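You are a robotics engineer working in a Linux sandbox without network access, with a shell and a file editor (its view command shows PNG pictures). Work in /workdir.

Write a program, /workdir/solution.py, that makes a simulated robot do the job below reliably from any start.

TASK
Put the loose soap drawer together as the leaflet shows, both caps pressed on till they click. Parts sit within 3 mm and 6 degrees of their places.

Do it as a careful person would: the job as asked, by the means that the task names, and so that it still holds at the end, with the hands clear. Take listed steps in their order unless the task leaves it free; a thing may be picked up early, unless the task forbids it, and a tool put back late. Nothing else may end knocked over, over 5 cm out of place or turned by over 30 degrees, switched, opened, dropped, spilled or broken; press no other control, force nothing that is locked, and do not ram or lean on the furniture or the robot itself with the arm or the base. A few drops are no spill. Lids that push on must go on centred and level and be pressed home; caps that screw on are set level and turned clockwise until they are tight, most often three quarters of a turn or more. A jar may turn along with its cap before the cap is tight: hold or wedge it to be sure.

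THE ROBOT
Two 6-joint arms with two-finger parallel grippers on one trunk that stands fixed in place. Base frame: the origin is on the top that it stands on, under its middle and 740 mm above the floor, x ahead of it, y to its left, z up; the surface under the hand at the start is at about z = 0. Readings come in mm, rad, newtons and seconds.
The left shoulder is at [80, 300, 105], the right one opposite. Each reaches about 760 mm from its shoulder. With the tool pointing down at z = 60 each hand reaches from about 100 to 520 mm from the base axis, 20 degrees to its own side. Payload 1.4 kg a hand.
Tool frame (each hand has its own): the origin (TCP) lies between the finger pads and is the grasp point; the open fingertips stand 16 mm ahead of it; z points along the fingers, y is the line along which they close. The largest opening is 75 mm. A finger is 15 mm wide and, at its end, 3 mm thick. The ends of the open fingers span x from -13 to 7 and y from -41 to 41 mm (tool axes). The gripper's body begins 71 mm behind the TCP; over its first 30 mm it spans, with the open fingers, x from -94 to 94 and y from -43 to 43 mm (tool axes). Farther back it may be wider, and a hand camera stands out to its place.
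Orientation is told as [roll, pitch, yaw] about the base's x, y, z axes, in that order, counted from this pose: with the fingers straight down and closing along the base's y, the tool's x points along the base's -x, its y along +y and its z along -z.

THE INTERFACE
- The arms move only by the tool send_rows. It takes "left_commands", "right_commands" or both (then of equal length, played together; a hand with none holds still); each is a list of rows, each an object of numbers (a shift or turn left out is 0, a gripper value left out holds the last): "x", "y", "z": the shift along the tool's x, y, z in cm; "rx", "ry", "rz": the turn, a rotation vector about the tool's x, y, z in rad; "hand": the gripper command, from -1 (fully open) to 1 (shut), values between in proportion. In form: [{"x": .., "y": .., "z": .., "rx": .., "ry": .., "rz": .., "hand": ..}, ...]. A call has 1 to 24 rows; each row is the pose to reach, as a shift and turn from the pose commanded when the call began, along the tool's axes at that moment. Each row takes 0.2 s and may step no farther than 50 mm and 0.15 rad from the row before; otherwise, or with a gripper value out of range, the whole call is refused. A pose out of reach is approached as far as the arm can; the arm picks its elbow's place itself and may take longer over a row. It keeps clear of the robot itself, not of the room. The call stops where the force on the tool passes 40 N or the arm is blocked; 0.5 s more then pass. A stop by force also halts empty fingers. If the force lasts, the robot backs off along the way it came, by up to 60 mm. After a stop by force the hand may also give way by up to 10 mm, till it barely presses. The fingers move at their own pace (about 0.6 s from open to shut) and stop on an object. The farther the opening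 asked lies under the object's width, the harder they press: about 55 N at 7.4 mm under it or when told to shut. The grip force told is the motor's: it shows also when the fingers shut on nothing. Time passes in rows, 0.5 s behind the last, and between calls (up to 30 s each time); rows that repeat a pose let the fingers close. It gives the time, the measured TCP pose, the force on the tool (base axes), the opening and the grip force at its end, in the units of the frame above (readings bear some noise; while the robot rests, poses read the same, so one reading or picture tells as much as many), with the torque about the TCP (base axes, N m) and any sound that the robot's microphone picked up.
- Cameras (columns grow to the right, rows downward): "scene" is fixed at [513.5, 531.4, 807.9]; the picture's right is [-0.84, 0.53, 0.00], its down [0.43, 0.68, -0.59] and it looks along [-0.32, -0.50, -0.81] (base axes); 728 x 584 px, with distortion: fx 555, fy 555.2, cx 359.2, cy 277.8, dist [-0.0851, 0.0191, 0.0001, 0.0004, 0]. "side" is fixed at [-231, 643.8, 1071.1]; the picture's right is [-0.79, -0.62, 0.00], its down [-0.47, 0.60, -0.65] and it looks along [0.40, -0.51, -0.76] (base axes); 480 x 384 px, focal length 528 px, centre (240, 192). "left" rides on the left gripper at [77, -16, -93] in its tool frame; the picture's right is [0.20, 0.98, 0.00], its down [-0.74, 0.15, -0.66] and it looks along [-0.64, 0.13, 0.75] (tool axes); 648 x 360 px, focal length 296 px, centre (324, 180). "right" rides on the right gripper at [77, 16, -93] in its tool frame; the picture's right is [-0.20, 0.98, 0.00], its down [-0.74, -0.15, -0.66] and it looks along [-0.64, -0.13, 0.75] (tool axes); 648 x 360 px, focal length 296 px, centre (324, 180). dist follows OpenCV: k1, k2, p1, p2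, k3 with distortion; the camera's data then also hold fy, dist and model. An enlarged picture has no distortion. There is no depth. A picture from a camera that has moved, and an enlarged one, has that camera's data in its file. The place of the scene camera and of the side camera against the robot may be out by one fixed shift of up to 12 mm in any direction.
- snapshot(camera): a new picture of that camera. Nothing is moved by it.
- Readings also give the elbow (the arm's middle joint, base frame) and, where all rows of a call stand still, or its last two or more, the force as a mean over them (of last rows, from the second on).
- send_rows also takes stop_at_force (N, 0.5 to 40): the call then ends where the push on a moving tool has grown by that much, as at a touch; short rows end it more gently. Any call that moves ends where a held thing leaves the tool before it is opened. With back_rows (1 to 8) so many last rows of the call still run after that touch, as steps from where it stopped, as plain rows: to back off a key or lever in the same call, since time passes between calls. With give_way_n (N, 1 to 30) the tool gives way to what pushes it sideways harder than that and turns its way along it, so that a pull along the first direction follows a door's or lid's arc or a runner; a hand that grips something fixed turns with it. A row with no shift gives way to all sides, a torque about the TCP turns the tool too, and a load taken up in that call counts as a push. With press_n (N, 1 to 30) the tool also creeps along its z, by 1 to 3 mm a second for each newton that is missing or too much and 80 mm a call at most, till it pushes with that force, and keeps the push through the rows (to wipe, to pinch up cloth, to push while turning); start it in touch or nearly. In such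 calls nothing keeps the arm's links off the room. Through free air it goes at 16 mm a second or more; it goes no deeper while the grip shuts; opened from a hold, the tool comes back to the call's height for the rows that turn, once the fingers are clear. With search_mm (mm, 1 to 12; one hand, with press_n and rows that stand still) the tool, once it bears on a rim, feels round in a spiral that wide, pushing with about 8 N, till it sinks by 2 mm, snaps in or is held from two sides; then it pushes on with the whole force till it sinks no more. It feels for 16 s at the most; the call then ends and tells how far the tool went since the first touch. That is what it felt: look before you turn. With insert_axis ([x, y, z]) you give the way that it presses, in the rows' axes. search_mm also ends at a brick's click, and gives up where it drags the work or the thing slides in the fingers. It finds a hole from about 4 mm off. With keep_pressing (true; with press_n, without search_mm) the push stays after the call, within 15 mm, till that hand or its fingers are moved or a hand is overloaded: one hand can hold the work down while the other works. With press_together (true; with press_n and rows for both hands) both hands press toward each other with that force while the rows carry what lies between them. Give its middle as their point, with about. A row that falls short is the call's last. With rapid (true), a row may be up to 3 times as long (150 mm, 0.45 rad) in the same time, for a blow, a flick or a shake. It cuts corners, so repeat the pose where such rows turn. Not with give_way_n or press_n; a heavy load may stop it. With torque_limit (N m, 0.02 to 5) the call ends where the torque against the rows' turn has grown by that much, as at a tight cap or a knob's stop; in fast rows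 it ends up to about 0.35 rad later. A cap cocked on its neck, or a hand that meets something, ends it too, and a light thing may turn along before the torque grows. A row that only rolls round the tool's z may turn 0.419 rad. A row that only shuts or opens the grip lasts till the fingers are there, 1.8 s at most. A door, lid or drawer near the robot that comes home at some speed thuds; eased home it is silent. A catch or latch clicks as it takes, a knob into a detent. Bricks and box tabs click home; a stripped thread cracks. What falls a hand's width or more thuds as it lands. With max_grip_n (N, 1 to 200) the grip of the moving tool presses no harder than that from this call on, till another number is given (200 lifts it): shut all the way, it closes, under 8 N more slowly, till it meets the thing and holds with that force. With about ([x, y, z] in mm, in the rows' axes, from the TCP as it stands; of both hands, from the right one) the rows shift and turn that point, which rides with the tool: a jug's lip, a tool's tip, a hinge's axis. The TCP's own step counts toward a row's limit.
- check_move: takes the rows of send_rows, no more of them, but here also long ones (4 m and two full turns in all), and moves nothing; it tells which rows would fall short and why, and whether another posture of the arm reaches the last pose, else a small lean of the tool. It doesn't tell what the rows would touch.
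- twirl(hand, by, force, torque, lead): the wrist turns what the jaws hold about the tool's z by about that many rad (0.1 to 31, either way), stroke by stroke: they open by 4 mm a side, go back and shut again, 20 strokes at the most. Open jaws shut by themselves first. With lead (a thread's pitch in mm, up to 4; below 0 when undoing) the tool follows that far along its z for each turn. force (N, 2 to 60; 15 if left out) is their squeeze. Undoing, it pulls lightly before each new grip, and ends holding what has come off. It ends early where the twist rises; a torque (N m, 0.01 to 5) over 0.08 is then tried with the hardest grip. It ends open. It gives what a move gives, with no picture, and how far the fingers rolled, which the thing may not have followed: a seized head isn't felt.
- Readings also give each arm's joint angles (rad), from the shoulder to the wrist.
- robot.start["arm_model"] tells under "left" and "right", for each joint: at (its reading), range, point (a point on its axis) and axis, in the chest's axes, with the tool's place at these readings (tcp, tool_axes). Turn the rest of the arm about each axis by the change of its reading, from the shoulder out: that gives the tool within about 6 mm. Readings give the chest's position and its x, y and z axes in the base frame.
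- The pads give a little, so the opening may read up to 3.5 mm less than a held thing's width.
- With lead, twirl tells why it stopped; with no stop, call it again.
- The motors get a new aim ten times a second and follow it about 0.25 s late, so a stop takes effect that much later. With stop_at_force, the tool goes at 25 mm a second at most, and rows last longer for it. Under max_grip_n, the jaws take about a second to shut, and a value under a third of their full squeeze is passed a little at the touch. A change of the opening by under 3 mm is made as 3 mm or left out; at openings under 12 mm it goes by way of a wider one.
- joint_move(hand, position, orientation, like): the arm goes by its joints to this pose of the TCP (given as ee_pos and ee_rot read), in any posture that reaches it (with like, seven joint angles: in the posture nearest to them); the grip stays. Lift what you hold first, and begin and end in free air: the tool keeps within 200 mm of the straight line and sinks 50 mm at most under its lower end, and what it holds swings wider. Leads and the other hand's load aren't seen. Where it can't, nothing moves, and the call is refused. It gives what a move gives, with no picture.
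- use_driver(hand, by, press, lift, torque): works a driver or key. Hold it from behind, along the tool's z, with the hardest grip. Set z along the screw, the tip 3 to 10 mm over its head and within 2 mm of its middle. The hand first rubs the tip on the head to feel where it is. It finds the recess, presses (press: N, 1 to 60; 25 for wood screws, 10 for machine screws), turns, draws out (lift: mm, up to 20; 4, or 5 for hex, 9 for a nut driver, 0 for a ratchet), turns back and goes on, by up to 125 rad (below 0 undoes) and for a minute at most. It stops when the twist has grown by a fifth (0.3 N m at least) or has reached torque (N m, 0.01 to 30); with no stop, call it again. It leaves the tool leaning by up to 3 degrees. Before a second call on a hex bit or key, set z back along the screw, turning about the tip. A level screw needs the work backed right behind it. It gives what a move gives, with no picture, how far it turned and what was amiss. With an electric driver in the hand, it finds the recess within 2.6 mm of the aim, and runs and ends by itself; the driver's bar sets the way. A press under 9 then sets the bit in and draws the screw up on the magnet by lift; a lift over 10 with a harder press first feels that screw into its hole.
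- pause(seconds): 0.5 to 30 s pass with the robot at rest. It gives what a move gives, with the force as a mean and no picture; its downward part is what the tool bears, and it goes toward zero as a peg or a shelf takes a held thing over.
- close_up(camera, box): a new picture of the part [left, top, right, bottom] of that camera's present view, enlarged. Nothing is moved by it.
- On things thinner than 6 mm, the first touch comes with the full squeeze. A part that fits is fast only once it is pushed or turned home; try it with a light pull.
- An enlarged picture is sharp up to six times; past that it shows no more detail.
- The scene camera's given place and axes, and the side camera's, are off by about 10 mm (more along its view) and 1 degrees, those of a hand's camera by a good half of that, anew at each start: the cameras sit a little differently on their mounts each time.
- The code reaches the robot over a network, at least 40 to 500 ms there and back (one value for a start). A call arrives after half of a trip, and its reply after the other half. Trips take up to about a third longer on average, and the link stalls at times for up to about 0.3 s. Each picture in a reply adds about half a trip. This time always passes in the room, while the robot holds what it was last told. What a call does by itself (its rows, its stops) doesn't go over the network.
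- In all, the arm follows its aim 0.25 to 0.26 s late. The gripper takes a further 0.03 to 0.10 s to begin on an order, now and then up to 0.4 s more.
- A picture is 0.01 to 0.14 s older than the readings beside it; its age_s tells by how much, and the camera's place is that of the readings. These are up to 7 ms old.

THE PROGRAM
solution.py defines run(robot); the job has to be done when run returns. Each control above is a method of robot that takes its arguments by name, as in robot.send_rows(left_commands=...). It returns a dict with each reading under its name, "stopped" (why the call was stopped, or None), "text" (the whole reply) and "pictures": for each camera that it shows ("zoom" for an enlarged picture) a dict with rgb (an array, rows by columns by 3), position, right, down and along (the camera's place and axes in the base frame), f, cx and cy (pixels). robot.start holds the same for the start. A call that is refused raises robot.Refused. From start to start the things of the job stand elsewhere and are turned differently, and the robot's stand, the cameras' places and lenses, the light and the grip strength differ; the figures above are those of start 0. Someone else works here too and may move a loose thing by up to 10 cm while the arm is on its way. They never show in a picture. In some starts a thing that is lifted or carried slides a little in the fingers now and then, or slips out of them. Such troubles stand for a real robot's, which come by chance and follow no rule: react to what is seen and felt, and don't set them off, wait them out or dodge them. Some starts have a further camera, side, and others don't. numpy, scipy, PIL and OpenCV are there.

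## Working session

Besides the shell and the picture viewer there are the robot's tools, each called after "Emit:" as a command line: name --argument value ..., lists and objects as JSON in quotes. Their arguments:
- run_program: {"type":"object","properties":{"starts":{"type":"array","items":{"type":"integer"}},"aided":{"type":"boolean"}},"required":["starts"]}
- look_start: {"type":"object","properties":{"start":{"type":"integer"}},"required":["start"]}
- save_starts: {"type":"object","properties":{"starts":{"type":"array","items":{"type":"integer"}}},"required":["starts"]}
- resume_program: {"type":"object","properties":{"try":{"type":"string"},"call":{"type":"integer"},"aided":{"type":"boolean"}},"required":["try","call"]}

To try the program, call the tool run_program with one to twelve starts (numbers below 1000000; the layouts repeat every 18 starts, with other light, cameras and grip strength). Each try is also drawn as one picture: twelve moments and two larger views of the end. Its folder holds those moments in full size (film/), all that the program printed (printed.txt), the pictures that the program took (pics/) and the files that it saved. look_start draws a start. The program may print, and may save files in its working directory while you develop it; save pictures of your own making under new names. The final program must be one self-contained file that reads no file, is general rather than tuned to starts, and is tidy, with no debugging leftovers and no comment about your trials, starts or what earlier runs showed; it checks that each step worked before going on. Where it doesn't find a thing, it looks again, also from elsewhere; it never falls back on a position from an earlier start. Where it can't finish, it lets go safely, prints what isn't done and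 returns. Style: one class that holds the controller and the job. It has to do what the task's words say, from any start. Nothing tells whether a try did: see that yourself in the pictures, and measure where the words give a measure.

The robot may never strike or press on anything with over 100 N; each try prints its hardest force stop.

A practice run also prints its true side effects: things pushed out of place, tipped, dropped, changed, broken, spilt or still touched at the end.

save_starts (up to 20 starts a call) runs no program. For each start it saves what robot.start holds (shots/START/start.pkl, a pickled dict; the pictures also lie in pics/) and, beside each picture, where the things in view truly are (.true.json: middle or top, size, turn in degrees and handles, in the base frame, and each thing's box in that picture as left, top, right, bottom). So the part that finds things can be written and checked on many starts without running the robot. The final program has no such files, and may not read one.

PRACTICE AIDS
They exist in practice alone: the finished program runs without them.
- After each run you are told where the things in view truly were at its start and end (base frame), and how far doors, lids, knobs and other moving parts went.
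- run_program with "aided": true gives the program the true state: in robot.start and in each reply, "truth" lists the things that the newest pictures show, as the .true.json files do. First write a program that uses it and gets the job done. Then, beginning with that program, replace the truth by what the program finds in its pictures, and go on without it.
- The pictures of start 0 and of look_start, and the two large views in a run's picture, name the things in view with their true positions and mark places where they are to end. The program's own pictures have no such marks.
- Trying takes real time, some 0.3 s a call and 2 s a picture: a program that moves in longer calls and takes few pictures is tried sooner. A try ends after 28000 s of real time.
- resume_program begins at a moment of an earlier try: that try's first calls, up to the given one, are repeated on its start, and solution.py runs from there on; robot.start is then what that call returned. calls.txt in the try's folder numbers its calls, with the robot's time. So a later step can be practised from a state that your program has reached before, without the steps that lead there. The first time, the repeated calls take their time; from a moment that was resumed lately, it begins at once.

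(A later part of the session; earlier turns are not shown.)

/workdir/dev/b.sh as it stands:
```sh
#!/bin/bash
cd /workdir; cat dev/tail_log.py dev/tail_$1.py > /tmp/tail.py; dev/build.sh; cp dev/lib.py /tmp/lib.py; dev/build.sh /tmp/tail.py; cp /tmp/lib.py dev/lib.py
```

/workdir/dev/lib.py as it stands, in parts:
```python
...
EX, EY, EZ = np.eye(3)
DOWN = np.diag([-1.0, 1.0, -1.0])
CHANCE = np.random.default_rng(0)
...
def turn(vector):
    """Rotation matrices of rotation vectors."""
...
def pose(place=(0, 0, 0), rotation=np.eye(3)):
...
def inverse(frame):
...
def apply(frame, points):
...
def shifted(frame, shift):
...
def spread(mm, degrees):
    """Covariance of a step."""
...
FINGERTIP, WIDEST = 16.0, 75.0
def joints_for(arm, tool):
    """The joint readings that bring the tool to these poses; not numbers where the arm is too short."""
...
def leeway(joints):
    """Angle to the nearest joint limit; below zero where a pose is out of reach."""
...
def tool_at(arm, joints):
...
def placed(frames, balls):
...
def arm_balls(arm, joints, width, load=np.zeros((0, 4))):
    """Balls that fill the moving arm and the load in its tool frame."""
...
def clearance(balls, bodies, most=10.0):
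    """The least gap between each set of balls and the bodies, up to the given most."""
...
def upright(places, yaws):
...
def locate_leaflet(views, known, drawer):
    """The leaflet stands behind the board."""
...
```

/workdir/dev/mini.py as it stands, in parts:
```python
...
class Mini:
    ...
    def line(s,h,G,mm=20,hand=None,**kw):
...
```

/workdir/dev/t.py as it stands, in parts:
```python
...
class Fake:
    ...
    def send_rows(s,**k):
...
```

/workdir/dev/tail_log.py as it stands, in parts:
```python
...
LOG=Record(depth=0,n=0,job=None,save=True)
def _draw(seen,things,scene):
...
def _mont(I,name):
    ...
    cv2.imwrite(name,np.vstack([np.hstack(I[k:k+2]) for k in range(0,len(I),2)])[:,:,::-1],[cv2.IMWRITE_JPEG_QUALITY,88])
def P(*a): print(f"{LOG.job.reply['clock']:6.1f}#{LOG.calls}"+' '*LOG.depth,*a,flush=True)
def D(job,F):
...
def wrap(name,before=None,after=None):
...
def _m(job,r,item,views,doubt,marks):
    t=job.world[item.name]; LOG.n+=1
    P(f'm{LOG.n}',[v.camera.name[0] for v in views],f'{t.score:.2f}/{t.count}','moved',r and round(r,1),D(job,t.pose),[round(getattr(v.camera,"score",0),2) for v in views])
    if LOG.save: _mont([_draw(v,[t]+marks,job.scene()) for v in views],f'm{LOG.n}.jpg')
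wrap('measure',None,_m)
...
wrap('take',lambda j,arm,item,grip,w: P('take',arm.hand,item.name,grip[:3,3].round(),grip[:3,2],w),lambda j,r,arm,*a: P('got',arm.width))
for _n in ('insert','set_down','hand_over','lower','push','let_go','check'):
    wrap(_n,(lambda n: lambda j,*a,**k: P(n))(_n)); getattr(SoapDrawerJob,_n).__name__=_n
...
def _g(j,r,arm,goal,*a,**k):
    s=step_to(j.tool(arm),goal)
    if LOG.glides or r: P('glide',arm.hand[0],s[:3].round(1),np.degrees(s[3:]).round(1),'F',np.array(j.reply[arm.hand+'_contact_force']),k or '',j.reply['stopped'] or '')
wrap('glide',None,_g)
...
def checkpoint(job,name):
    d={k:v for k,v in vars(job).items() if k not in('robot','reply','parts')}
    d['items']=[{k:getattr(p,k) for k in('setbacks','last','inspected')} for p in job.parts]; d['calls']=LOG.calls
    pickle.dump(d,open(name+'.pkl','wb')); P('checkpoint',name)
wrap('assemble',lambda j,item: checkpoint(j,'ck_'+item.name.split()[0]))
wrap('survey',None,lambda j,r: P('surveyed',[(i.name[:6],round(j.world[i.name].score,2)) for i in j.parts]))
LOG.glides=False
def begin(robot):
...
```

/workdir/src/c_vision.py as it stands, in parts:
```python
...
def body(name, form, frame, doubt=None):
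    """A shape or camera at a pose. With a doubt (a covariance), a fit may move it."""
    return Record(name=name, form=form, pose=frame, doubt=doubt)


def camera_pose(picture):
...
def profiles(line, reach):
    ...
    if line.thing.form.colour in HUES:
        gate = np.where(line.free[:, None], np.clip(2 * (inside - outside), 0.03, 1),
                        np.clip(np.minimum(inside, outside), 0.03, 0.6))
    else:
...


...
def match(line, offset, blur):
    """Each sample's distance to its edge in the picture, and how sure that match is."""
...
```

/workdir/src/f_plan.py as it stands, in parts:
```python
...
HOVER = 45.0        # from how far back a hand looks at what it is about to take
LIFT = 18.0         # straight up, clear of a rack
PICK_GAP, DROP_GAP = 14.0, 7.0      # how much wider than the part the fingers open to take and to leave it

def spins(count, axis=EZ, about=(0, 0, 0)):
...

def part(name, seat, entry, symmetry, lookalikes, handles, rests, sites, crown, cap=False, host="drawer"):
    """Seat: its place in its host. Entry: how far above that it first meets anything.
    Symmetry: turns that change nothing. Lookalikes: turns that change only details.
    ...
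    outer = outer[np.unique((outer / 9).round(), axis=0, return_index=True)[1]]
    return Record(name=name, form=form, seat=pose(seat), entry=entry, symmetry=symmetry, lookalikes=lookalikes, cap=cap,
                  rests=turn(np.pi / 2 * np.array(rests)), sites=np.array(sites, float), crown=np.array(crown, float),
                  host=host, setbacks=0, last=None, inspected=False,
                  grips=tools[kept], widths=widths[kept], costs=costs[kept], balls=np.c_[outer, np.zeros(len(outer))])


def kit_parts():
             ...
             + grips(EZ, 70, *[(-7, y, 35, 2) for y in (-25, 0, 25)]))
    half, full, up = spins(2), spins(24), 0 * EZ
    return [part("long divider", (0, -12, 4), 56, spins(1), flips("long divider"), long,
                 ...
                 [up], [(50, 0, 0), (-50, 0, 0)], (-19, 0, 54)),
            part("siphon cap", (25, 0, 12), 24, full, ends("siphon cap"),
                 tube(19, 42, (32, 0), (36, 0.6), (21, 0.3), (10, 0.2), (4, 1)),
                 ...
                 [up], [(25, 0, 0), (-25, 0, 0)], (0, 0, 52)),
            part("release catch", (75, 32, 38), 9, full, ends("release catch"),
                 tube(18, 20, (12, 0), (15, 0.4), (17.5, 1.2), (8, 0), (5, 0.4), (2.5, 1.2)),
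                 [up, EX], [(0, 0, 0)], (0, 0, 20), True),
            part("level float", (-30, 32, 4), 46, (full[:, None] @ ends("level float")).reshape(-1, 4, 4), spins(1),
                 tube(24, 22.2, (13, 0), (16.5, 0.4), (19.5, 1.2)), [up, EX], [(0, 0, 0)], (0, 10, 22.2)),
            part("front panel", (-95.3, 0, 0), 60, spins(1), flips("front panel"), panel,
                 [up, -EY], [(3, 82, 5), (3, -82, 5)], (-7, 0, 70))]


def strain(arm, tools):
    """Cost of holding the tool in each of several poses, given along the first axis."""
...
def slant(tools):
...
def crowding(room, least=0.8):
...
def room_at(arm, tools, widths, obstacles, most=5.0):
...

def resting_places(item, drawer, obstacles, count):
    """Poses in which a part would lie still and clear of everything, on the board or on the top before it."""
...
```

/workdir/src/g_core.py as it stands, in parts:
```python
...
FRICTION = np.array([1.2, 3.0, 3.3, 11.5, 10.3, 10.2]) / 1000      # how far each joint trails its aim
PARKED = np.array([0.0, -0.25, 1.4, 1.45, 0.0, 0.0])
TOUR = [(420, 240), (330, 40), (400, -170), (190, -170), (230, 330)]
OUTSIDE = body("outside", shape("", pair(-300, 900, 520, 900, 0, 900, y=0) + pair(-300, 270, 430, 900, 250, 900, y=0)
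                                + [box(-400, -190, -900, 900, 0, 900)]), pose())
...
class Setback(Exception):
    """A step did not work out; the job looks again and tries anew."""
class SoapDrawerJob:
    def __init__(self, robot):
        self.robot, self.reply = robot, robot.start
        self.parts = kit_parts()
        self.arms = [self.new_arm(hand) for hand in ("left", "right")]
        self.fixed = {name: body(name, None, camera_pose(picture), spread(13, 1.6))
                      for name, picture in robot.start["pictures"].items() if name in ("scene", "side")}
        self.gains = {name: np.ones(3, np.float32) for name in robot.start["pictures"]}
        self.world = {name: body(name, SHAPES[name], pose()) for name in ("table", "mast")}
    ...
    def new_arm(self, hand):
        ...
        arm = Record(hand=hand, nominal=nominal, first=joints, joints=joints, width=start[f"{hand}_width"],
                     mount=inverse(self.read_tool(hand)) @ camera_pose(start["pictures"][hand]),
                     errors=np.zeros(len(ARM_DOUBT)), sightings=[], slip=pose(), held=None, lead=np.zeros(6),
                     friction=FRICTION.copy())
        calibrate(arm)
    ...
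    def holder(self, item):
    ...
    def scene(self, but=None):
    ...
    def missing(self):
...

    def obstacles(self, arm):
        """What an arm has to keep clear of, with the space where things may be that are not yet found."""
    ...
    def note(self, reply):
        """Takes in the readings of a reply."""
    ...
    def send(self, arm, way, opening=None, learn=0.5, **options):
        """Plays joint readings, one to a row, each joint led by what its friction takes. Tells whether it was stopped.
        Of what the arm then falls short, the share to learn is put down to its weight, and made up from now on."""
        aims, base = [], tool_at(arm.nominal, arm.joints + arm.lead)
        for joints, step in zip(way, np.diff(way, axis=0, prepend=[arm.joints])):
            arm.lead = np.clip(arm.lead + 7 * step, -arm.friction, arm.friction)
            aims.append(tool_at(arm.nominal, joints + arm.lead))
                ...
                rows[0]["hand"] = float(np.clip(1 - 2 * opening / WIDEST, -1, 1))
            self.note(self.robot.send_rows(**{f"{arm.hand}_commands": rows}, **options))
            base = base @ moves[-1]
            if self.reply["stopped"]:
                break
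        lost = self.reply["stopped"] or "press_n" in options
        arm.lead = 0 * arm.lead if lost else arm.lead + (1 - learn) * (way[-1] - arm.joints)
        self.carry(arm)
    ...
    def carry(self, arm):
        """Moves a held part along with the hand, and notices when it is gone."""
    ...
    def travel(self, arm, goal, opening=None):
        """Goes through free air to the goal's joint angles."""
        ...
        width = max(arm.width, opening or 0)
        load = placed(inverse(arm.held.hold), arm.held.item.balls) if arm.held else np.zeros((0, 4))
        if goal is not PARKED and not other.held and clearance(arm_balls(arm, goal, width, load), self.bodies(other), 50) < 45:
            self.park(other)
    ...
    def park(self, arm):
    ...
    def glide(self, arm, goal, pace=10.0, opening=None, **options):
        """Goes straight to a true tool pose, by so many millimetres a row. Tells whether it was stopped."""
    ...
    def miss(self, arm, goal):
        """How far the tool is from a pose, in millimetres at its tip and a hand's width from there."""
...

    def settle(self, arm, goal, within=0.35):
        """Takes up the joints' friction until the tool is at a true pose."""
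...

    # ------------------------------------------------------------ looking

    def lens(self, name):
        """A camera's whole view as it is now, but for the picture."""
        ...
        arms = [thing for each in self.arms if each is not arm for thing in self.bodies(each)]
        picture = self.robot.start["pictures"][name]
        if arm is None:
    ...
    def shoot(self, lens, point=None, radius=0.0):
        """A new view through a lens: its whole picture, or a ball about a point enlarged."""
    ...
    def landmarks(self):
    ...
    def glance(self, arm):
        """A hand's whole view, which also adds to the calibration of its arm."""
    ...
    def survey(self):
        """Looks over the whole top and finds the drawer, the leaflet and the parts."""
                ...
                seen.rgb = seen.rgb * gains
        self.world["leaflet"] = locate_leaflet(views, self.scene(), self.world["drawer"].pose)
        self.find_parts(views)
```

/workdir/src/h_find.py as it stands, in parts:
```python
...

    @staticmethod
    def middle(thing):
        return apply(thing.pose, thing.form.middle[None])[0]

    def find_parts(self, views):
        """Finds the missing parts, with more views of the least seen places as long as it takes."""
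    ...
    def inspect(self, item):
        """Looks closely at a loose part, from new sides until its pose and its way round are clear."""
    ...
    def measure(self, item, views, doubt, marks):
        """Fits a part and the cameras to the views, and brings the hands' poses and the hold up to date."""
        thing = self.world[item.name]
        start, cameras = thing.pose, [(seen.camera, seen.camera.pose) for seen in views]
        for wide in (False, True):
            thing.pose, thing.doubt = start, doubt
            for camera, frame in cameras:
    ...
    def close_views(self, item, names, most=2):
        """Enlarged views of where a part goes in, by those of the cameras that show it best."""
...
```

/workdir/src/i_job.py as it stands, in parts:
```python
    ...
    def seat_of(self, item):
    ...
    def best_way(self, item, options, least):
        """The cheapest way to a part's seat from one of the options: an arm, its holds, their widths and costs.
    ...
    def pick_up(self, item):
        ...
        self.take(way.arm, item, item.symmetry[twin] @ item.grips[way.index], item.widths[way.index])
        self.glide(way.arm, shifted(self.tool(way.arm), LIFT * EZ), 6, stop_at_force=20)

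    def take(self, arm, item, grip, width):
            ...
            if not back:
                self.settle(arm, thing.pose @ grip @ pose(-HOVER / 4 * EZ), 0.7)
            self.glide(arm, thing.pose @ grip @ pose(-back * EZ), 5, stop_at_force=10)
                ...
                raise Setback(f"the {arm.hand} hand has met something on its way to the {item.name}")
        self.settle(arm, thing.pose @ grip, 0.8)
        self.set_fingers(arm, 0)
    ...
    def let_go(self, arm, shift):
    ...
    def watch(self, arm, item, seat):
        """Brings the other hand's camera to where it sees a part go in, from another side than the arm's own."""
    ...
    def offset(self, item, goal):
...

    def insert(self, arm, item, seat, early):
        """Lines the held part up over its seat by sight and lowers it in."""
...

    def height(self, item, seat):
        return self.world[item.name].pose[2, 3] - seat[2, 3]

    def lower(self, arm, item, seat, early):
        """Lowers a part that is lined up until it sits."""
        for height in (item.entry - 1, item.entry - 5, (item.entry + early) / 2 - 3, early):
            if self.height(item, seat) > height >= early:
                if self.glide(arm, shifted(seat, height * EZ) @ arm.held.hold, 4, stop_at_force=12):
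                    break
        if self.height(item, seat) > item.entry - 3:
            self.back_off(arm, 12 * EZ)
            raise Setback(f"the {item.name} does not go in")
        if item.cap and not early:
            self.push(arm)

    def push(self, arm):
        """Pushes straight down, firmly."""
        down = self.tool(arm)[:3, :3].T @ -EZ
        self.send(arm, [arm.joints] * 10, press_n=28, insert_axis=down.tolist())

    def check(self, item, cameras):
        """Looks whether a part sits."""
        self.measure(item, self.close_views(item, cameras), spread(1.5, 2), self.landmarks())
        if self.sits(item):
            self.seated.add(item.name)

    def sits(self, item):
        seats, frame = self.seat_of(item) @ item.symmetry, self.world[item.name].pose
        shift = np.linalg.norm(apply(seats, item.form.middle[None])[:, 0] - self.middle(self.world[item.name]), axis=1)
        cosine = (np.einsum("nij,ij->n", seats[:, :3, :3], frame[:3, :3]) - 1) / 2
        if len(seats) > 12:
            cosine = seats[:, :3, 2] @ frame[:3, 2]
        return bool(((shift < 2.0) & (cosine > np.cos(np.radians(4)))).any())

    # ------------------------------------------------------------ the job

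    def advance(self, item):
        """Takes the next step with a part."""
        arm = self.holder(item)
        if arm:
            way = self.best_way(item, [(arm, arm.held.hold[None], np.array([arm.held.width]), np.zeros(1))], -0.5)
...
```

```bash
cd /workdir && python - <<'E'
s=open('src/c_vision.py').read()
s=s.replace('''    """A shape or camera at a pose. With a doubt (a covariance), a fit may move it."""
    return Record(name=name, form=form, pose=frame, doubt=doubt)''','''    """A shape or camera at a pose. With a doubt (a covariance), a fit may move it.
    Its benefit is what an edge counts for although the colours do not match."""
    return Record(name=name, form=form, pose=frame, doubt=doubt, benefit=0.03)''')
s=s.replace('''np.clip(2 * (inside - outside), 0.03, 1),
                        np.clip(np.minimum(inside, outside), 0.03, 0.6))''','''np.clip(2 * (inside - outside), line.thing.benefit, 1),
                        np.clip(np.minimum(inside, outside), line.thing.benefit, 0.6))''')
open('src/c_vision.py','w').write(s)

s=open('src/h_find.py').read()
s=s.replace('''        start, cameras = thing.pose, [(seen.camera, seen.camera.pose) for seen in views]
''','''        start, cameras = thing.pose, [(seen.camera, seen.camera.pose) for seen in views]
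        thing.benefit = 0.25
''')
open('src/h_find.py','w').write(s)

s=open('src/g_core.py').read()
s=s.replace('''        self.robot, self.reply = robot, robot.start
''','''        self.robot, self.reply, self.pictures = robot, robot.start, robot.start["pictures"]
''')
s=s.replace('''in robot.start["pictures"].items()''','in self.pictures.items()').replace('for name in robot.start["pictures"]}','for name in self.pictures}')
s=s.replace('self.robot.start["pictures"]','self.pictures').replace('camera_pose(start["pictures"][hand])','camera_pose(self.pictures[hand])')
s=s.replace(''', lead=np.zeros(6),
                     friction=FRICTION.copy())''',', lead=np.zeros(6))')
s=s.replace("-arm.friction, arm.friction","-FRICTION, FRICTION")
s=s.replace("PARKED = ","SAGGING = np.array([0.3, 1.0, 1.0, 1.0, 0.8, 0.5])                   # how far a joint's error tends to last\nPARKED = ",1)
s=s.replace('''        aims, base = [], tool_at(arm.nominal, arm.joints + arm.lead)
''','''        way, aims, base = np.vstack([way] + [way[-1]] * 3), [], tool_at(arm.nominal, arm.joints + arm.lead)
''')
s=s.replace('''            self.note(self.robot.send_rows(**{f"{arm.hand}_commands": rows}, **options))
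''','''            try:
                self.note(self.robot.send_rows(**{f"{arm.hand}_commands": rows}, **options))
            except self.robot.Refused as refusal:
                arm.lead = 0 * arm.lead
                raise Setback(f"a move was refused: {refusal}") from None
''')
s=s.replace("(1 - learn) * (way[-1] - arm.joints)","(1 - learn * SAGGING) * (way[-1] - arm.joints)")
a=s.index('    def settle('); b=s.index('    # ------------------------------------------------------------ looking')
s=s[:a]+'''    def settle(self, arm, goal, within):
        """Friction lets the tool come to rest a little off, and differently each time: tries until it is close."""
        for lap in range(5):
            if self.miss(arm, goal) < within * (1 + 0.15 * lap):
                break
            if self.glide(arm, goal):
                raise Setback(f"the {arm.hand} hand has met something")

    def back_off(self, arm, shift, **options):
        """Shifts the tool as far along a line as the arm reaches."""
        goals = shifted(self.tool(arm), np.outer([1, 0.85, 0.7, 0.55, 0.4, 0.2], shift))
        able = leeway(joints_for(arm, inverse(arm.slip) @ goals)) > 0.01
        if able.any():
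            self.glide(arm, goals[able.argmax()], **options)

    def set_fingers(self, arm, opening):
        self.send(arm, [arm.joints], opening, 0)

'''+s[b:]
open('src/g_core.py','w').write(s)

s=open('src/f_plan.py').read()
s=s.replace("def part(name, seat, entry, symmetry","def part(name, seat, rims, symmetry")
s=s.replace("Entry: how far above that it first meets anything.","Rims: the heights above that at which it may be caught on its way in.")
s=s.replace("seat=pose(seat), entry=entry, symmetry=symmetry, lookalikes=lookalikes, cap=cap,","seat=pose(seat), rims=rims, entry=rims[0], symmetry=symmetry, lookalikes=lookalikes,")
s=s.replace("host=host, setbacks=0","cap=cap, host=host, setbacks=0").replace("last=None, inspected=False,","last=None, inspected=False, clicked=False,")
s=s.replace("), 56, ","), slots, ").replace("(25, 0, 12), 24,","(25, 0, 12), [24],").replace("(75, 32, 38), 9,","(75, 32, 38), [9],").replace("(-30, 32, 4), 46,","(-30, 32, 4), [46],").replace("(-95.3, 0, 0), 60,","(-95.3, 0, 0), [60, 54.5],")
s=s.replace("half, full, up = spins(2), spins(24), 0 * EZ","half, full, up, slots = spins(2), spins(24), 0 * EZ, [56, 48.3]")
s=s.replace("PICK_GAP, DROP_GAP = 14.0, 7.0 ","PICK_GAP, DROP_GAP = 14.0, 8.0 ")
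s=s.replace('''def resting_places(''','''def press_poses(arm, frame, crown, obstacles):
    """Poses in which the shut fingertips stand on a part's crown, and their costs."""
    count = 400
    lean = turn(np.c_[CHANCE.normal(size=(count, 2)) * 0.3, np.zeros(count)])
    tools = upright(apply(frame, crown[None]).repeat(count, 0), CHANCE.uniform(-np.pi, np.pi, count))
    tools = tools @ pose(rotation=lean @ DOWN) @ pose([-0.8, 0, -FINGERTIP])
    cost = 3 * slant(tools) + strain(arm, np.array([shifted(tools, -8 * EZ), shifted(tools, 25 * EZ)]))
    able = np.isfinite(cost)
    cost[able] += crowding(room_at(arm, shifted(tools[able], 5 * EZ), 0, obstacles), 2)
    return tools, cost


def resting_places(''')
open('src/f_plan.py','w').write(s)

s=open('src/i_job.py').read()
s=s.replace('''        self.glide(way.arm, shifted(self.tool(way.arm), LIFT * EZ), 6, stop_at_force=20)
''','''        self.lift(way.arm)

    def lift(self, arm):
        """Raises a held part straight up until it is clear of what is round it."""
        item, heights = arm.held.item, np.arange(LIFT, 80, 5)
        balls = placed(shifted(self.world[item.name].pose, np.outer(heights, EZ)), item.balls)
        room = clearance(balls, self.scene(item.name), 5)
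        self.back_off(arm, heights[np.argmax(room - 0.03 * heights)] * EZ, pace=5, stop_at_force=25)
''')
s=s.replace("pose(-HOVER / 4 * EZ), 0.7)","pose(-HOVER / 4 * EZ), 1.6)").replace("> 3.5:","> 4.5:").replace("self.settle(arm, thing.pose @ grip, 0.8)","self.settle(arm, thing.pose @ grip, 1.3)")
a=s.index('    def insert(self')
s=s[:a]+'''    def height(self, item, seat):
        return self.world[item.name].pose[2, 3] - seat[2, 3]

    def insert(self, arm, item, seat, early):
        """Lines the held part up over its seat by sight, lowers it in and lets go."""
        self.travel(arm, joints_for(arm, shifted(seat, (max(item.entry, 40) + 10) * EZ) @ arm.held.hold))
        self.glance(arm)
        self.carry(arm)
        cameras = self.watch(arm, item, seat)
        self.measure(item, self.close_views(item, cameras), spread(2, 3), self.landmarks())
        self.glide(arm, shifted(seat, (item.entry + 5) * EZ) @ arm.held.hold, 5, stop_at_force=10)
        self.measure(item, self.close_views(item, cameras), spread(0.8, 1), self.landmarks())
        self.lower(arm, item, seat, early, cameras)
        item.clicked = item.cap and not early and self.push(arm)
        self.let_go(arm, 40 * EZ)
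        self.check(item, cameras)

    def lower(self, arm, item, seat, early, cameras):
        """Lowers a part past its rims. Where it is caught, it is raised a little and lined up anew."""
        caught = 0
        while caught < 6:
            rim = max((rim for rim in item.rims if rim < self.height(item, seat) + 1), default=None)
            if rim is None and item.cap and not early:
                return
            for lap in range(0 if rim is None else 6):
                if self.offset(item, seat) < 0.7 + 0.15 * lap and self.height(item, seat) < rim + 6:
                    break
                self.glide(arm, shifted(seat, (rim + 2.5) * EZ) @ arm.held.hold, 3, stop_at_force=8)
            goal = early if rim is None else max(rim - 5, early)
            self.glide(arm, shifted(seat, goal * EZ) @ arm.held.hold, 4 if rim is None else 2,
                       learn=0.2, stop_at_force=8 + 2 * caught)
            if self.height(item, seat) > goal + 2.5:
                caught += 1
                self.back_off(arm, 4 * EZ)
                self.measure(item, self.close_views(item, cameras), spread(1.2, 2), self.landmarks())
            elif goal == early:
                return
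        if self.height(item, seat) > min(item.rims) - 2:
            raise Setback(f"the {item.name} does not go in")

    def push(self, arm, force=28):
        """Pushes straight down. Tells whether something clicked."""
        down = self.tool(arm)[:3, :3].T @ -EZ
        self.send(arm, [arm.joints] * 17, press_n=force, insert_axis=down.tolist())
        return "click" in self.reply["text"]

    def press(self, item):
        """Presses a part that stands proud of its seat home with the shut fingertips."""
        thing, obstacles = self.world[item.name], self.scene(item.name) + [OUTSIDE]
        choices = [(cost.min(), index, tools[cost.argmin()]) for index, (tools, cost) in
                   enumerate(press_poses(arm, thing.pose, item.crown, obstacles) for arm in self.arms)]
        cost, index, tool = min(choices, key=lambda choice: choice[0])
        if cost == np.inf:
            raise Setback(f"the {item.name} cannot be pressed")
        arm = self.arms[index]
        self.travel(arm, joints_for(arm, shifted(tool, 25 * EZ)), 0)
        self.glance(arm)
        self.settle(arm, shifted(tool, 4 * EZ), 1.2)
        item.clicked |= self.push(arm, 28 if item.cap else 15)
        self.back_off(arm, 30 * EZ)
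        self.check(item, [arm.hand, *self.fixed])

    def check(self, item, cameras):
        """Looks how a part sits."""
        item.inspected = False
        self.measure(item, self.close_views(item, cameras), spread(1.5, 2), self.landmarks())
        item.inspected = True

    def misfit(self, item):
        """How far a part stands proud of its seat, how far to the side of it, and by how many degrees it is turned."""
        frames, seat = self.world[item.name].pose @ item.symmetry, self.seat_of(item)
        cosine = (np.einsum("nij,ij->n", frames[:, :3, :3], seat[:3, :3]) - 1) / 2
        frame = frames[cosine.argmax()]
        cosine = frame[:3, 2] @ seat[:3, 2] if len(frames) > 12 else cosine.max()
        shift = (apply(frame, item.form.middle[None]) - apply(seat, item.form.middle[None]))[0]
        return shift[2], np.linalg.norm(shift[:2]), np.degrees(np.arccos(min(cosine, 1)))

    # ------------------------------------------------------------ the job

    def advance(self, item):
        """Takes the next step with a part."""
        arm = self.holder(item)
        if arm:
            way = self.best_way(item, [(arm, arm.held.hold[None], np.array([arm.held.width]), np.zeros(1))], -0.5)
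            way.step(arm, item, *way.details)
        elif self.missing():
            for each in self.arms:
                self.park(each)
            self.find_parts([self.shoot(self.lens(name)) for name in self.fixed])
        elif not item.inspected:
            self.inspect(item)
        else:
            proud, aside, turned = self.misfit(item)
            if np.hypot(proud, aside) < 2.2 and turned < 4 and (item.clicked or not item.cap or item.presses > 1):
                self.seated.add(item.name)
            elif -3 < proud < min(item.rims) - 2 and aside < 3.5 and turned < 7 and item.presses < 3:
                item.presses += 1
                self.press(item)
            else:
                item.presses = 0
                self.pick_up(item)

    def get_clear(self):
        """Draws the hands back from whatever they are close to."""
        for arm in sorted(self.arms, key=lambda arm: bool(arm.held)):
            if clearance(arm_balls(arm, arm.joints, arm.width, self.load(arm)), self.obstacles(arm), 20) > 12:
                continue
            if arm.held:
                self.lift(arm)
            else:
                self.back_off(arm, -30 * self.tool(arm)[:3, 2], stop_at_force=15)

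    def attempt(self, step, *details):
        """Takes a step and tells whether it worked. After a setback the hands are drawn clear."""
        try:
            step(*details)
            return True
        except Setback as setback:
            print(setback)
        try:
            self.get_clear()
        except Setback as setback:
            print(setback)
        return False

    def assemble(self, item):
        for _ in range(50):
            if item.name in self.seated or item.setbacks > 10:
                break
            item.setbacks += not self.attempt(self.advance, item)
        return item.name in self.seated

    def run(self):
        self.survey()
        for item in self.parts:
            if not self.assemble(item):
                break
        for arm in self.arms:
            self.park(arm)
'''
open('src/i_job.py','w').write(s)
s=open('src/f_plan.py').read()
s=s.replace("clicked=False,","clicked=False, presses=0,")
open('src/f_plan.py','w').write(s)
s=open('src/g_core.py').read()
s=s.replace('''        load = placed(inverse(arm.held.hold), arm.held.item.balls) if arm.held else np.zeros((0, 4))
''','''        load = self.load(arm)
''')
s=s.replace('''    def obstacles(self, arm):''','''    @staticmethod
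    def load(arm):
        return placed(inverse(arm.held.hold), arm.held.item.balls) if arm.held else np.zeros((0, 4))

    def obstacles(self, arm):''')
s=s.replace('''        self.world["leaflet"] = locate_leaflet(views, self.scene(), self.world["drawer"].pose)
        self.find_parts(views)''','''        self.world["leaflet"] = locate_leaflet(views, self.scene(), self.world["drawer"].pose)
        self.attempt(self.find_parts, views)''')
open('src/g_core.py','w').write(s)

s=open('dev/tail_log.py').read()
s=s.replace("for _n in ('insert','set_down','hand_over','lower','push','let_go','check'):","for _n in ('insert','set_down','hand_over','lower','push','let_go','check','press','get_clear'):")
s=s.replace("def P(*a): print(f\"{LOG.job.reply['clock']:6.1f}#{LOG.calls}\"+' '*LOG.depth,*a,flush=True)",
"""_print=print; _out=open('log.txt','w')
def P(*a): _print(f"{LOG.job.reply['clock']:6.1f}#{LOG.calls}"+' '*LOG.depth,*a,flush=True,file=_out)
def print(*a):
    P('SETBACK' if isinstance(a[0],Exception) else 'PRINT',*a); _print(f"{LOG.job.reply['clock']:.0f}",str(a[0])[:70]) if LOG.said<8 else 0; LOG.said+=1
LOG.said=0
def dump(name,*things):
    def pack(x):
        if isinstance(x,list): return [pack(y) for y in x]
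        if isinstance(x,Record) and hasattr(x,'rgb'): return Record(**{**vars(x),'rgb':x.rgb.astype(np.float16)})
        return x
    pickle.dump(pack(list(things)),open(name+'.pkl','wb'))""")
s=s.replace("    if LOG.save: _mont([_draw(v,[t]+marks","    if r is None: dump(f'm{LOG.n}',item.name,views,doubt,marks,job.world)\n    if LOG.save: _mont([_draw(v,[t]+marks")
s=s.replace("'F',np.array(j.reply[arm.hand+'_contact_force']),","'F',np.array(j.reply[arm.hand+'_contact_force']),D(j,j.world[arm.held.item.name].pose) if arm.held else '',")
s=s.replace("LOG.glides=False","""LOG.glides=True
wrap('push',None,lambda j,r,arm,*a: P('pushed',r,repr(j.reply['text'][-900:])))
wrap('misfit',None,lambda j,r,item: P('misfit',item.name,np.round(r,1)))
wrap('find_parts',lambda j,views: dump(f'fp{LOG.calls}',views,j.world))
wrap('best_way',lambda j,item,*a: checkpoint(j,f'bw{LOG.calls}'))""")
s=s.replace("; P('checkpoint',name)","").replace("if k not in('robot','reply','parts')","if k not in('robot','reply','parts','pictures')")
s=s.replace("wrap('survey',None,lambda j,r: P('surveyed',[(i.name[:6],round(j.world[i.name].score,2)) for i in j.parts]))","wrap('survey',None,lambda j,r: P('surveyed',[(i.name[:6],round(float(j.world[i.name].score),2)) for i in j.parts if i.name in j.world]))")
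s=s.replace("""[round(getattr(v.camera,"score",0),2) for v in views]""","""[round(float(getattr(v.camera,"score",0)),2) for v in views]""")
open('dev/tail_log.py','w').write(s)
E
cat > dev/tail_a.py <<'E'
def run(robot):
    job=begin(robot)
    try: job.run()
    except Exception: P(traceback.format_exc()); _print(traceback.format_exc()[-500:])
    _print('seated',len(job.seated),'cpu',round(time.process_time()))
E
dev/b.sh a; grep -n "slots" src/f_plan.py | head
```

```text
75:    half, full, up, slots = spins(2), spins(24), 0 * EZ, [56, 48.3]
76:    return [part("long divider", (0, -12, 4), slots, spins(1), flips("long divider"), long,
78:            part("liquid gate", (50, 31, 4), slots, half, ends("liquid gate"), wall(40.5),
80:            part("short divider", (-22, -43, 4), slots, half, spins(4, EX, SHAPES["short divider"].middle), wall(28.6),
82:            part("softener cup", (37.7, -43.8, 4), slots, spins(1), flips("softener cup"), cup,
87:            part("prewash sieve", (-57.2, -43.8, 4), slots, half, spins(4)[:2], sieve,
```

Emit:
run_program --starts '[3,4,8,10]'

```text
start 3: the program ran to its end; ended at 766 s after 421 calls; force stops 0; side effects: none; picture: runs/015_start3/film.png
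truly, at the start (base frame, mm): long divider middle [332.0, 204.0, 40.0], turned -89.0 degrees; short divider middle [390.0, 310.0, 40.0], turned -89.0 degrees; liquid gate middle [310.0, 308.0, 40.0], turned -89.0 degrees; softener cup middle [309.0, -97.0, 39.0], turned -89.0 degrees; prewash sieve middle [292.0, -284.0, 35.0], turned -100.0 degrees; level float middle [143.0, 254.0, 11.0], turned -157.0 degrees; drawer front panel middle [444.0, -159.0, 47.0], turned -89.0 degrees; siphon cap middle [360.0, -161.0, 33.0], turned -89.0 degrees; release catch middle [260.0, -206.0, 22.0], turned 57.0 degrees; soap drawer middle [346.0, 59.0, 42.0], turned -89.0 degrees; soap drawer parts board middle [336.0, 59.0, 12.0], turned -89.0 degrees; soap drawer leaflet middle [599.0, 90.0, 133.0], turned -92.0 degrees; small yellow t-shirt middle [260.0, 544.0, 30.0], its own corners (two of the hem, then the upper outer ends) [[207.0, 527.0, 1.0], [218.0, 590.0, 1.0], [240.0, 639.0, 1.0], [305.0, 528.0, 1.0]], the middle of its top edge [247.0, 595.0, 33.0], 21% lying open
truly, at the end (base frame, mm): long divider middle [347.0, 46.0, 44.0], turned -89.0 degrees; short divider middle [325.0, 15.0, 44.0], turned 90.0 degrees; liquid gate middle [395.0, 90.0, 44.0], turned -89.0 degrees; softener cup middle [386.0, 13.0, 43.0], turned -89.0 degrees; prewash sieve middle [291.0, 13.0, 42.0], turned 91.0 degrees; level float middle [143.0, 254.0, 11.0], turned -157.0 degrees; drawer front panel middle [444.0, -159.0, 47.0], turned -89.0 degrees; siphon cap middle [411.0, 14.0, 49.0], turned -66.0 degrees; release catch middle [420.0, 92.0, 60.0], turned 134.0 degrees; soap drawer middle [346.0, 58.0, 42.0], turned -89.0 degrees; soap drawer parts board middle [336.0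, 59.0, 12.0], turned -89.0 degrees; soap drawer leaflet middle [599.0, 90.0, 133.0], turned -92.0 degrees; small yellow t-shirt middle [260.0, 544.0, 30.0], its own corners (two of the hem, then the upper outer ends) [[207.0, 527.0, 1.0], [218.0, 590.0, 1.0], [240.0, 639.0, 1.0], [305.0, 528.0, 1.0]], the middle of its top edge [247.0, 595.0, 33.0], 21% lying open
501 the right arm fell short
504 a move was refused: row 1 steps farther than a row can; nothing moved
509 the right arm fell short
509 a move was refused: row 1 steps farther than a row can; nothing moved
515 the right arm fell short
515 a move was refused: row 1 steps farther than a row can; nothing moved
743 the left arm fell short
743 a move was refused: row 1 steps farther than a row can; nothing moved
22, in g
    if after: after(self,r,*a,**k)
              ~~~~~^^^^^^^^^^^^^^^
  File "solution.py", line 2035, in <lambda>
    wrap('inspect',None,lambda j,r,item: P('inspected',item.name,D(j,j.world[item.name].pose),round(j.world[item.name].score,2),round(j.world[item.name].lead)))
                                                                                                                                ~~~~~^^^^^^^^^^^^^^^^^^^^^^^^^
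OverflowError: cannot convert float infinity to integer

seated 7 cpu 55

start 4: the program ran to its end; ended at 847 s after 572 calls; force stops 0; side effects: soap drawer siphon is still touched; picture: runs/015_start4/film.png
truly, at the start (base frame, mm): long divider middle [295.0, 140.0, 40.0], turned -83.0 degrees; short divider middle [341.0, 252.0, 40.0], turned -83.0 degrees; liquid gate middle [261.0, 242.0, 40.0], turned -83.0 degrees; softener cup middle [268.0, -182.0, 39.0], turned 6.0 degrees; prewash sieve middle [309.0, -318.0, 38.0], turned 1.0 degrees; level float middle [116.0, 173.0, 11.0], turned 62.0 degrees; drawer front panel middle [445.0, -208.0, 47.0], turned -83.0 degrees; siphon cap middle [362.0, -219.0, 33.0], turned -83.0 degrees; release catch middle [395.0, -274.0, 22.0], turned 53.0 degrees; small yellow t-shirt middle [186.0, 471.0, 30.0], its own corners (two of the hem, then the upper outer ends) [[135.0, 448.0, 1.0], [139.0, 512.0, 1.0], [156.0, 563.0, 1.0], [233.0, 459.0, 1.0]], the middle of its top edge [168.0, 520.0, 33.0], 21% lying open; soap drawer middle [324.0, -2.0, 42.0], turned -83.0 degrees; soap drawer parts board middle [314.0, -3.0, 12.0], turned -83.0 degrees; soap drawer leaflet middle [585.0, -21.0, 133.0], turned -84.0 degrees
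truly, at the end (base frame, mm): long divider middle [326.0, -14.0, 44.0], turned -83.0 degrees; short divider middle [308.0, -48.0, 44.0], turned -83.0 degrees; liquid gate middle [370.0, 36.0, 44.0], turned -83.0 degrees; softener cup middle [278.0, -309.0, 261.0], turned -65.0 degrees; prewash sieve middle [310.0, -317.0, 38.0], turned 1.0 degrees; level float middle [116.0, 173.0, 11.0], turned 62.0 degrees; drawer front panel middle [445.0, -208.0, 47.0], turned -83.0 degrees; siphon cap middle [301.0, -299.0, 266.0], turned -101.0 degrees; release catch middle [395.0, -274.0, 22.0], turned 53.0 degrees; small yellow t-shirt middle [186.0, 471.0, 30.0], its own corners (two of the hem, then the upper outer ends) [[135.0, 448.0, 1.0], [139.0, 512.0, 1.0], [156.0, 563.0, 1.0], [233.0, 459.0, 1.0]], the middle of its top edge [168.0, 520.0, 33.0], 21% lying open; hand towel middle [148.0, -619.0, 433.0], its own corners [[29.0, -637.0, 305.0], [266.0, -614.0, 307.0], [261.0, -591.0, 315.0], [31.0, -626.0, 316.0]], 6% lying open; soap drawer middle [324.0, -2.0, 42.0], turned -83.0 degrees; soap drawer parts board middle [314.0, -3.0, 12.0], turned -83.0 degrees; soap drawer leaflet middle [585.0, -21.0, 133.0], turned -84.0 degrees
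216 the right arm has no free way
483 the right arm fell short
510 the siphon cap is not seen where it should be
524 the siphon cap is not seen where it should be
542 the siphon cap is not seen where it should be
555 the siphon cap is not seen where it should be
621 the siphon cap is not seen where it should be
708 the siphon cap does not go in
seated 4 cpu 81

start 8: the program ran to its end; ended at 371 s after 224 calls; force stops 0; side effects: soap drawer siphon is still touched; picture: runs/015_start8/film.png
truly, at the start (base frame, mm): long divider middle [409.0, 176.0, 40.0], turned -104.0 degrees; short divider middle [493.0, 263.0, 40.0], turned -104.0 degrees; liquid gate middle [415.0, 282.0, 40.0], turned -104.0 degrees; softener cup middle [320.0, -138.0, 39.0], turned -155.0 degrees; prewash sieve middle [225.0, -255.0, 38.0], turned 121.0 degrees; level float middle [281.0, 322.0, 11.0], turned 56.0 degrees; drawer front panel middle [419.0, -204.0, 47.0], turned -104.0 degrees; siphon cap middle [417.0, 135.0, 22.0], turned -22.0 degrees; release catch middle [286.0, -273.0, 22.0], turned -115.0 degrees; small yellow t-shirt middle [430.0, 523.0, 30.0], its own corners (two of the hem, then the upper outer ends) [[374.0, 520.0, 1.0], [401.0, 578.0, 1.0], [436.0, 620.0, 1.0], [469.0, 495.0, 1.0]], the middle of its top edge [431.0, 575.0, 33.0], 21% lying open; soap drawer middle [383.0, 33.0, 42.0], turned -104.0 degrees; soap drawer parts board middle [373.0, 35.0, 12.0], turned -104.0 degrees; soap drawer leaflet middle [642.0, -13.0, 133.0], turned -106.0 degrees
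truly, at the end (base frame, mm): long divider middle [379.0, 21.0, 44.0], turned -104.0 degrees; short divider middle [351.0, -3.0, 44.0], turned 76.0 degrees; liquid gate middle [439.0, 50.0, 44.0], turned 76.0 degrees; softener cup middle [409.0, -20.0, 43.0], turned -104.0 degrees; prewash sieve middle [225.0, -255.0, 38.0], turned 121.0 degrees; level float middle [281.0, 322.0, 11.0], turned 56.0 degrees; drawer front panel middle [419.0, -204.0, 47.0], turned -104.0 degrees; siphon cap middle [322.0, -17.0, 122.0], turned 166.0 degrees; release catch middle [286.0, -273.0, 22.0], turned -115.0 degrees; soap drawer middle [383.0, 32.0, 42.0], turned -104.0 degrees; soap drawer parts board middle [373.0, 35.0, 12.0], turned -104.0 degrees; soap drawer leaflet middle [642.0, -13.0, 133.0], turned -106.0 degrees

       ~~~~~~~~~~~~^^^^^^^^^^^^^^^^^^^^^^^^^^^^^^^^^^^^^^^^^^^^^^^^^^^^^^^^^^^^^^^^^^^^^^^^^^^^^^
  File "solution.py", line 2022, in g
    if after: after(self,r,*a,**k)
              ~~~~~^^^^^^^^^^^^^^^
  File "solution.py", line 2027, in _m
    P(f'm{LOG.n}',[v.camera.name[0] for v in views],f'{t.score:.2f}/{t.count}','moved',r and round(r,1),D(job,t.pose),[round(float(getattr(v.camera,"score",0)),2) for v in views])
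                   ~~~~~~~~~~~~~^^^
IndexError: string index out of range

seated 4 cpu 39

start 10: the program ran to its end; ended at 329 s after 203 calls; force stops 0; side effects: soap drawer siphon is still touched; picture: runs/015_start10/film.png
truly, at the start (base frame, mm): long divider middle [352.0, 152.0, 40.0], turned -91.0 degrees; short divider middle [413.0, 256.0, 40.0], turned -91.0 degrees; liquid gate middle [333.0, 257.0, 40.0], turned -91.0 degrees; softener cup middle [354.0, -166.0, 39.0], turned -14.0 degrees; prewash sieve middle [285.0, -267.0, 38.0], turned -91.0 degrees; level float middle [201.0, 294.0, 11.0], turned 120.0 degrees; drawer front panel middle [449.0, -215.0, 47.0], turned -91.0 degrees; siphon cap middle [262.0, -208.0, 22.0], turned -20.0 degrees; release catch middle [499.0, -275.0, 9.0], turned 91.0 degrees; small yellow t-shirt middle [293.0, 495.0, 30.0], its own corners (two of the hem, then the upper outer ends) [[238.0, 479.0, 1.0], [252.0, 542.0, 1.0], [276.0, 591.0, 1.0], [337.0, 476.0, 1.0]], the middle of its top edge [282.0, 546.0, 33.0], 21% lying open; soap drawer middle [359.0, 7.0, 42.0], turned -91.0 degrees; soap drawer parts board middle [349.0, 7.0, 12.0], turned -91.0 degrees; soap drawer leaflet middle [622.0, -8.0, 133.0], turned -90.0 degrees; shower head body middle [573.0, 288.0, -169.0], turned -91.0 degrees; shower head parts board middle [579.0, 288.0, -198.0], turned -91.0 degrees; spray plate middle [621.0, 132.0, -194.0], turned -91.0 degrees
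truly, at the end (base frame, mm): long divider middle [359.0, -5.0, 44.0], turned -91.0 degrees; short divider middle [336.0, -35.0, 44.0], turned -91.0 degrees; liquid gate middle [410.0, 38.0, 44.0], turned -91.0 degrees; softener cup middle [396.0, -37.0, 43.0], turned -91.0 degrees; prewash sieve middle [285.0, -267.0, 38.0], turned -91.0 degrees; level float middle [201.0, 294.0, 11.0], turned 120.0 degrees; drawer front panel middle [449.0, -215.0, 47.0], turned -91.0 degrees; siphon cap middle [311.0, -45.0, 134.0], turned -64.0 degrees; release catch middle [499.0, -275.0, 9.0], turned 91.0 degrees; soap drawer middle [359.0, 7.0, 42.0], turned -91.0 degrees; soap drawer parts board middle [349.0, 7.0, 12.0], turned -91.0 degrees; soap drawer leaflet middle [622.0, -8.0, 133.0], turned -90.0 degrees

       ~~~~~~~~~~~~^^^^^^^^^^^^^^^^^^^^^^^^^^^^^^^^^^^^^^^^^^^^^^^^^^^^^^^^^^^^^^^^^^^^^^^^^^^^^^
  File "solution.py", line 2022, in g
    if after: after(self,r,*a,**k)
              ~~~~~^^^^^^^^^^^^^^^
  File "solution.py", line 2027, in _m
    P(f'm{LOG.n}',[v.camera.name[0] for v in views],f'{t.score:.2f}/{t.count}','moved',r and round(r,1),D(job,t.pose),[round(float(getattr(v.camera,"score",0)),2) for v in views])
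                   ~~~~~~~~~~~~~^^^
IndexError: string index out of range

seated 4 cpu 36
```

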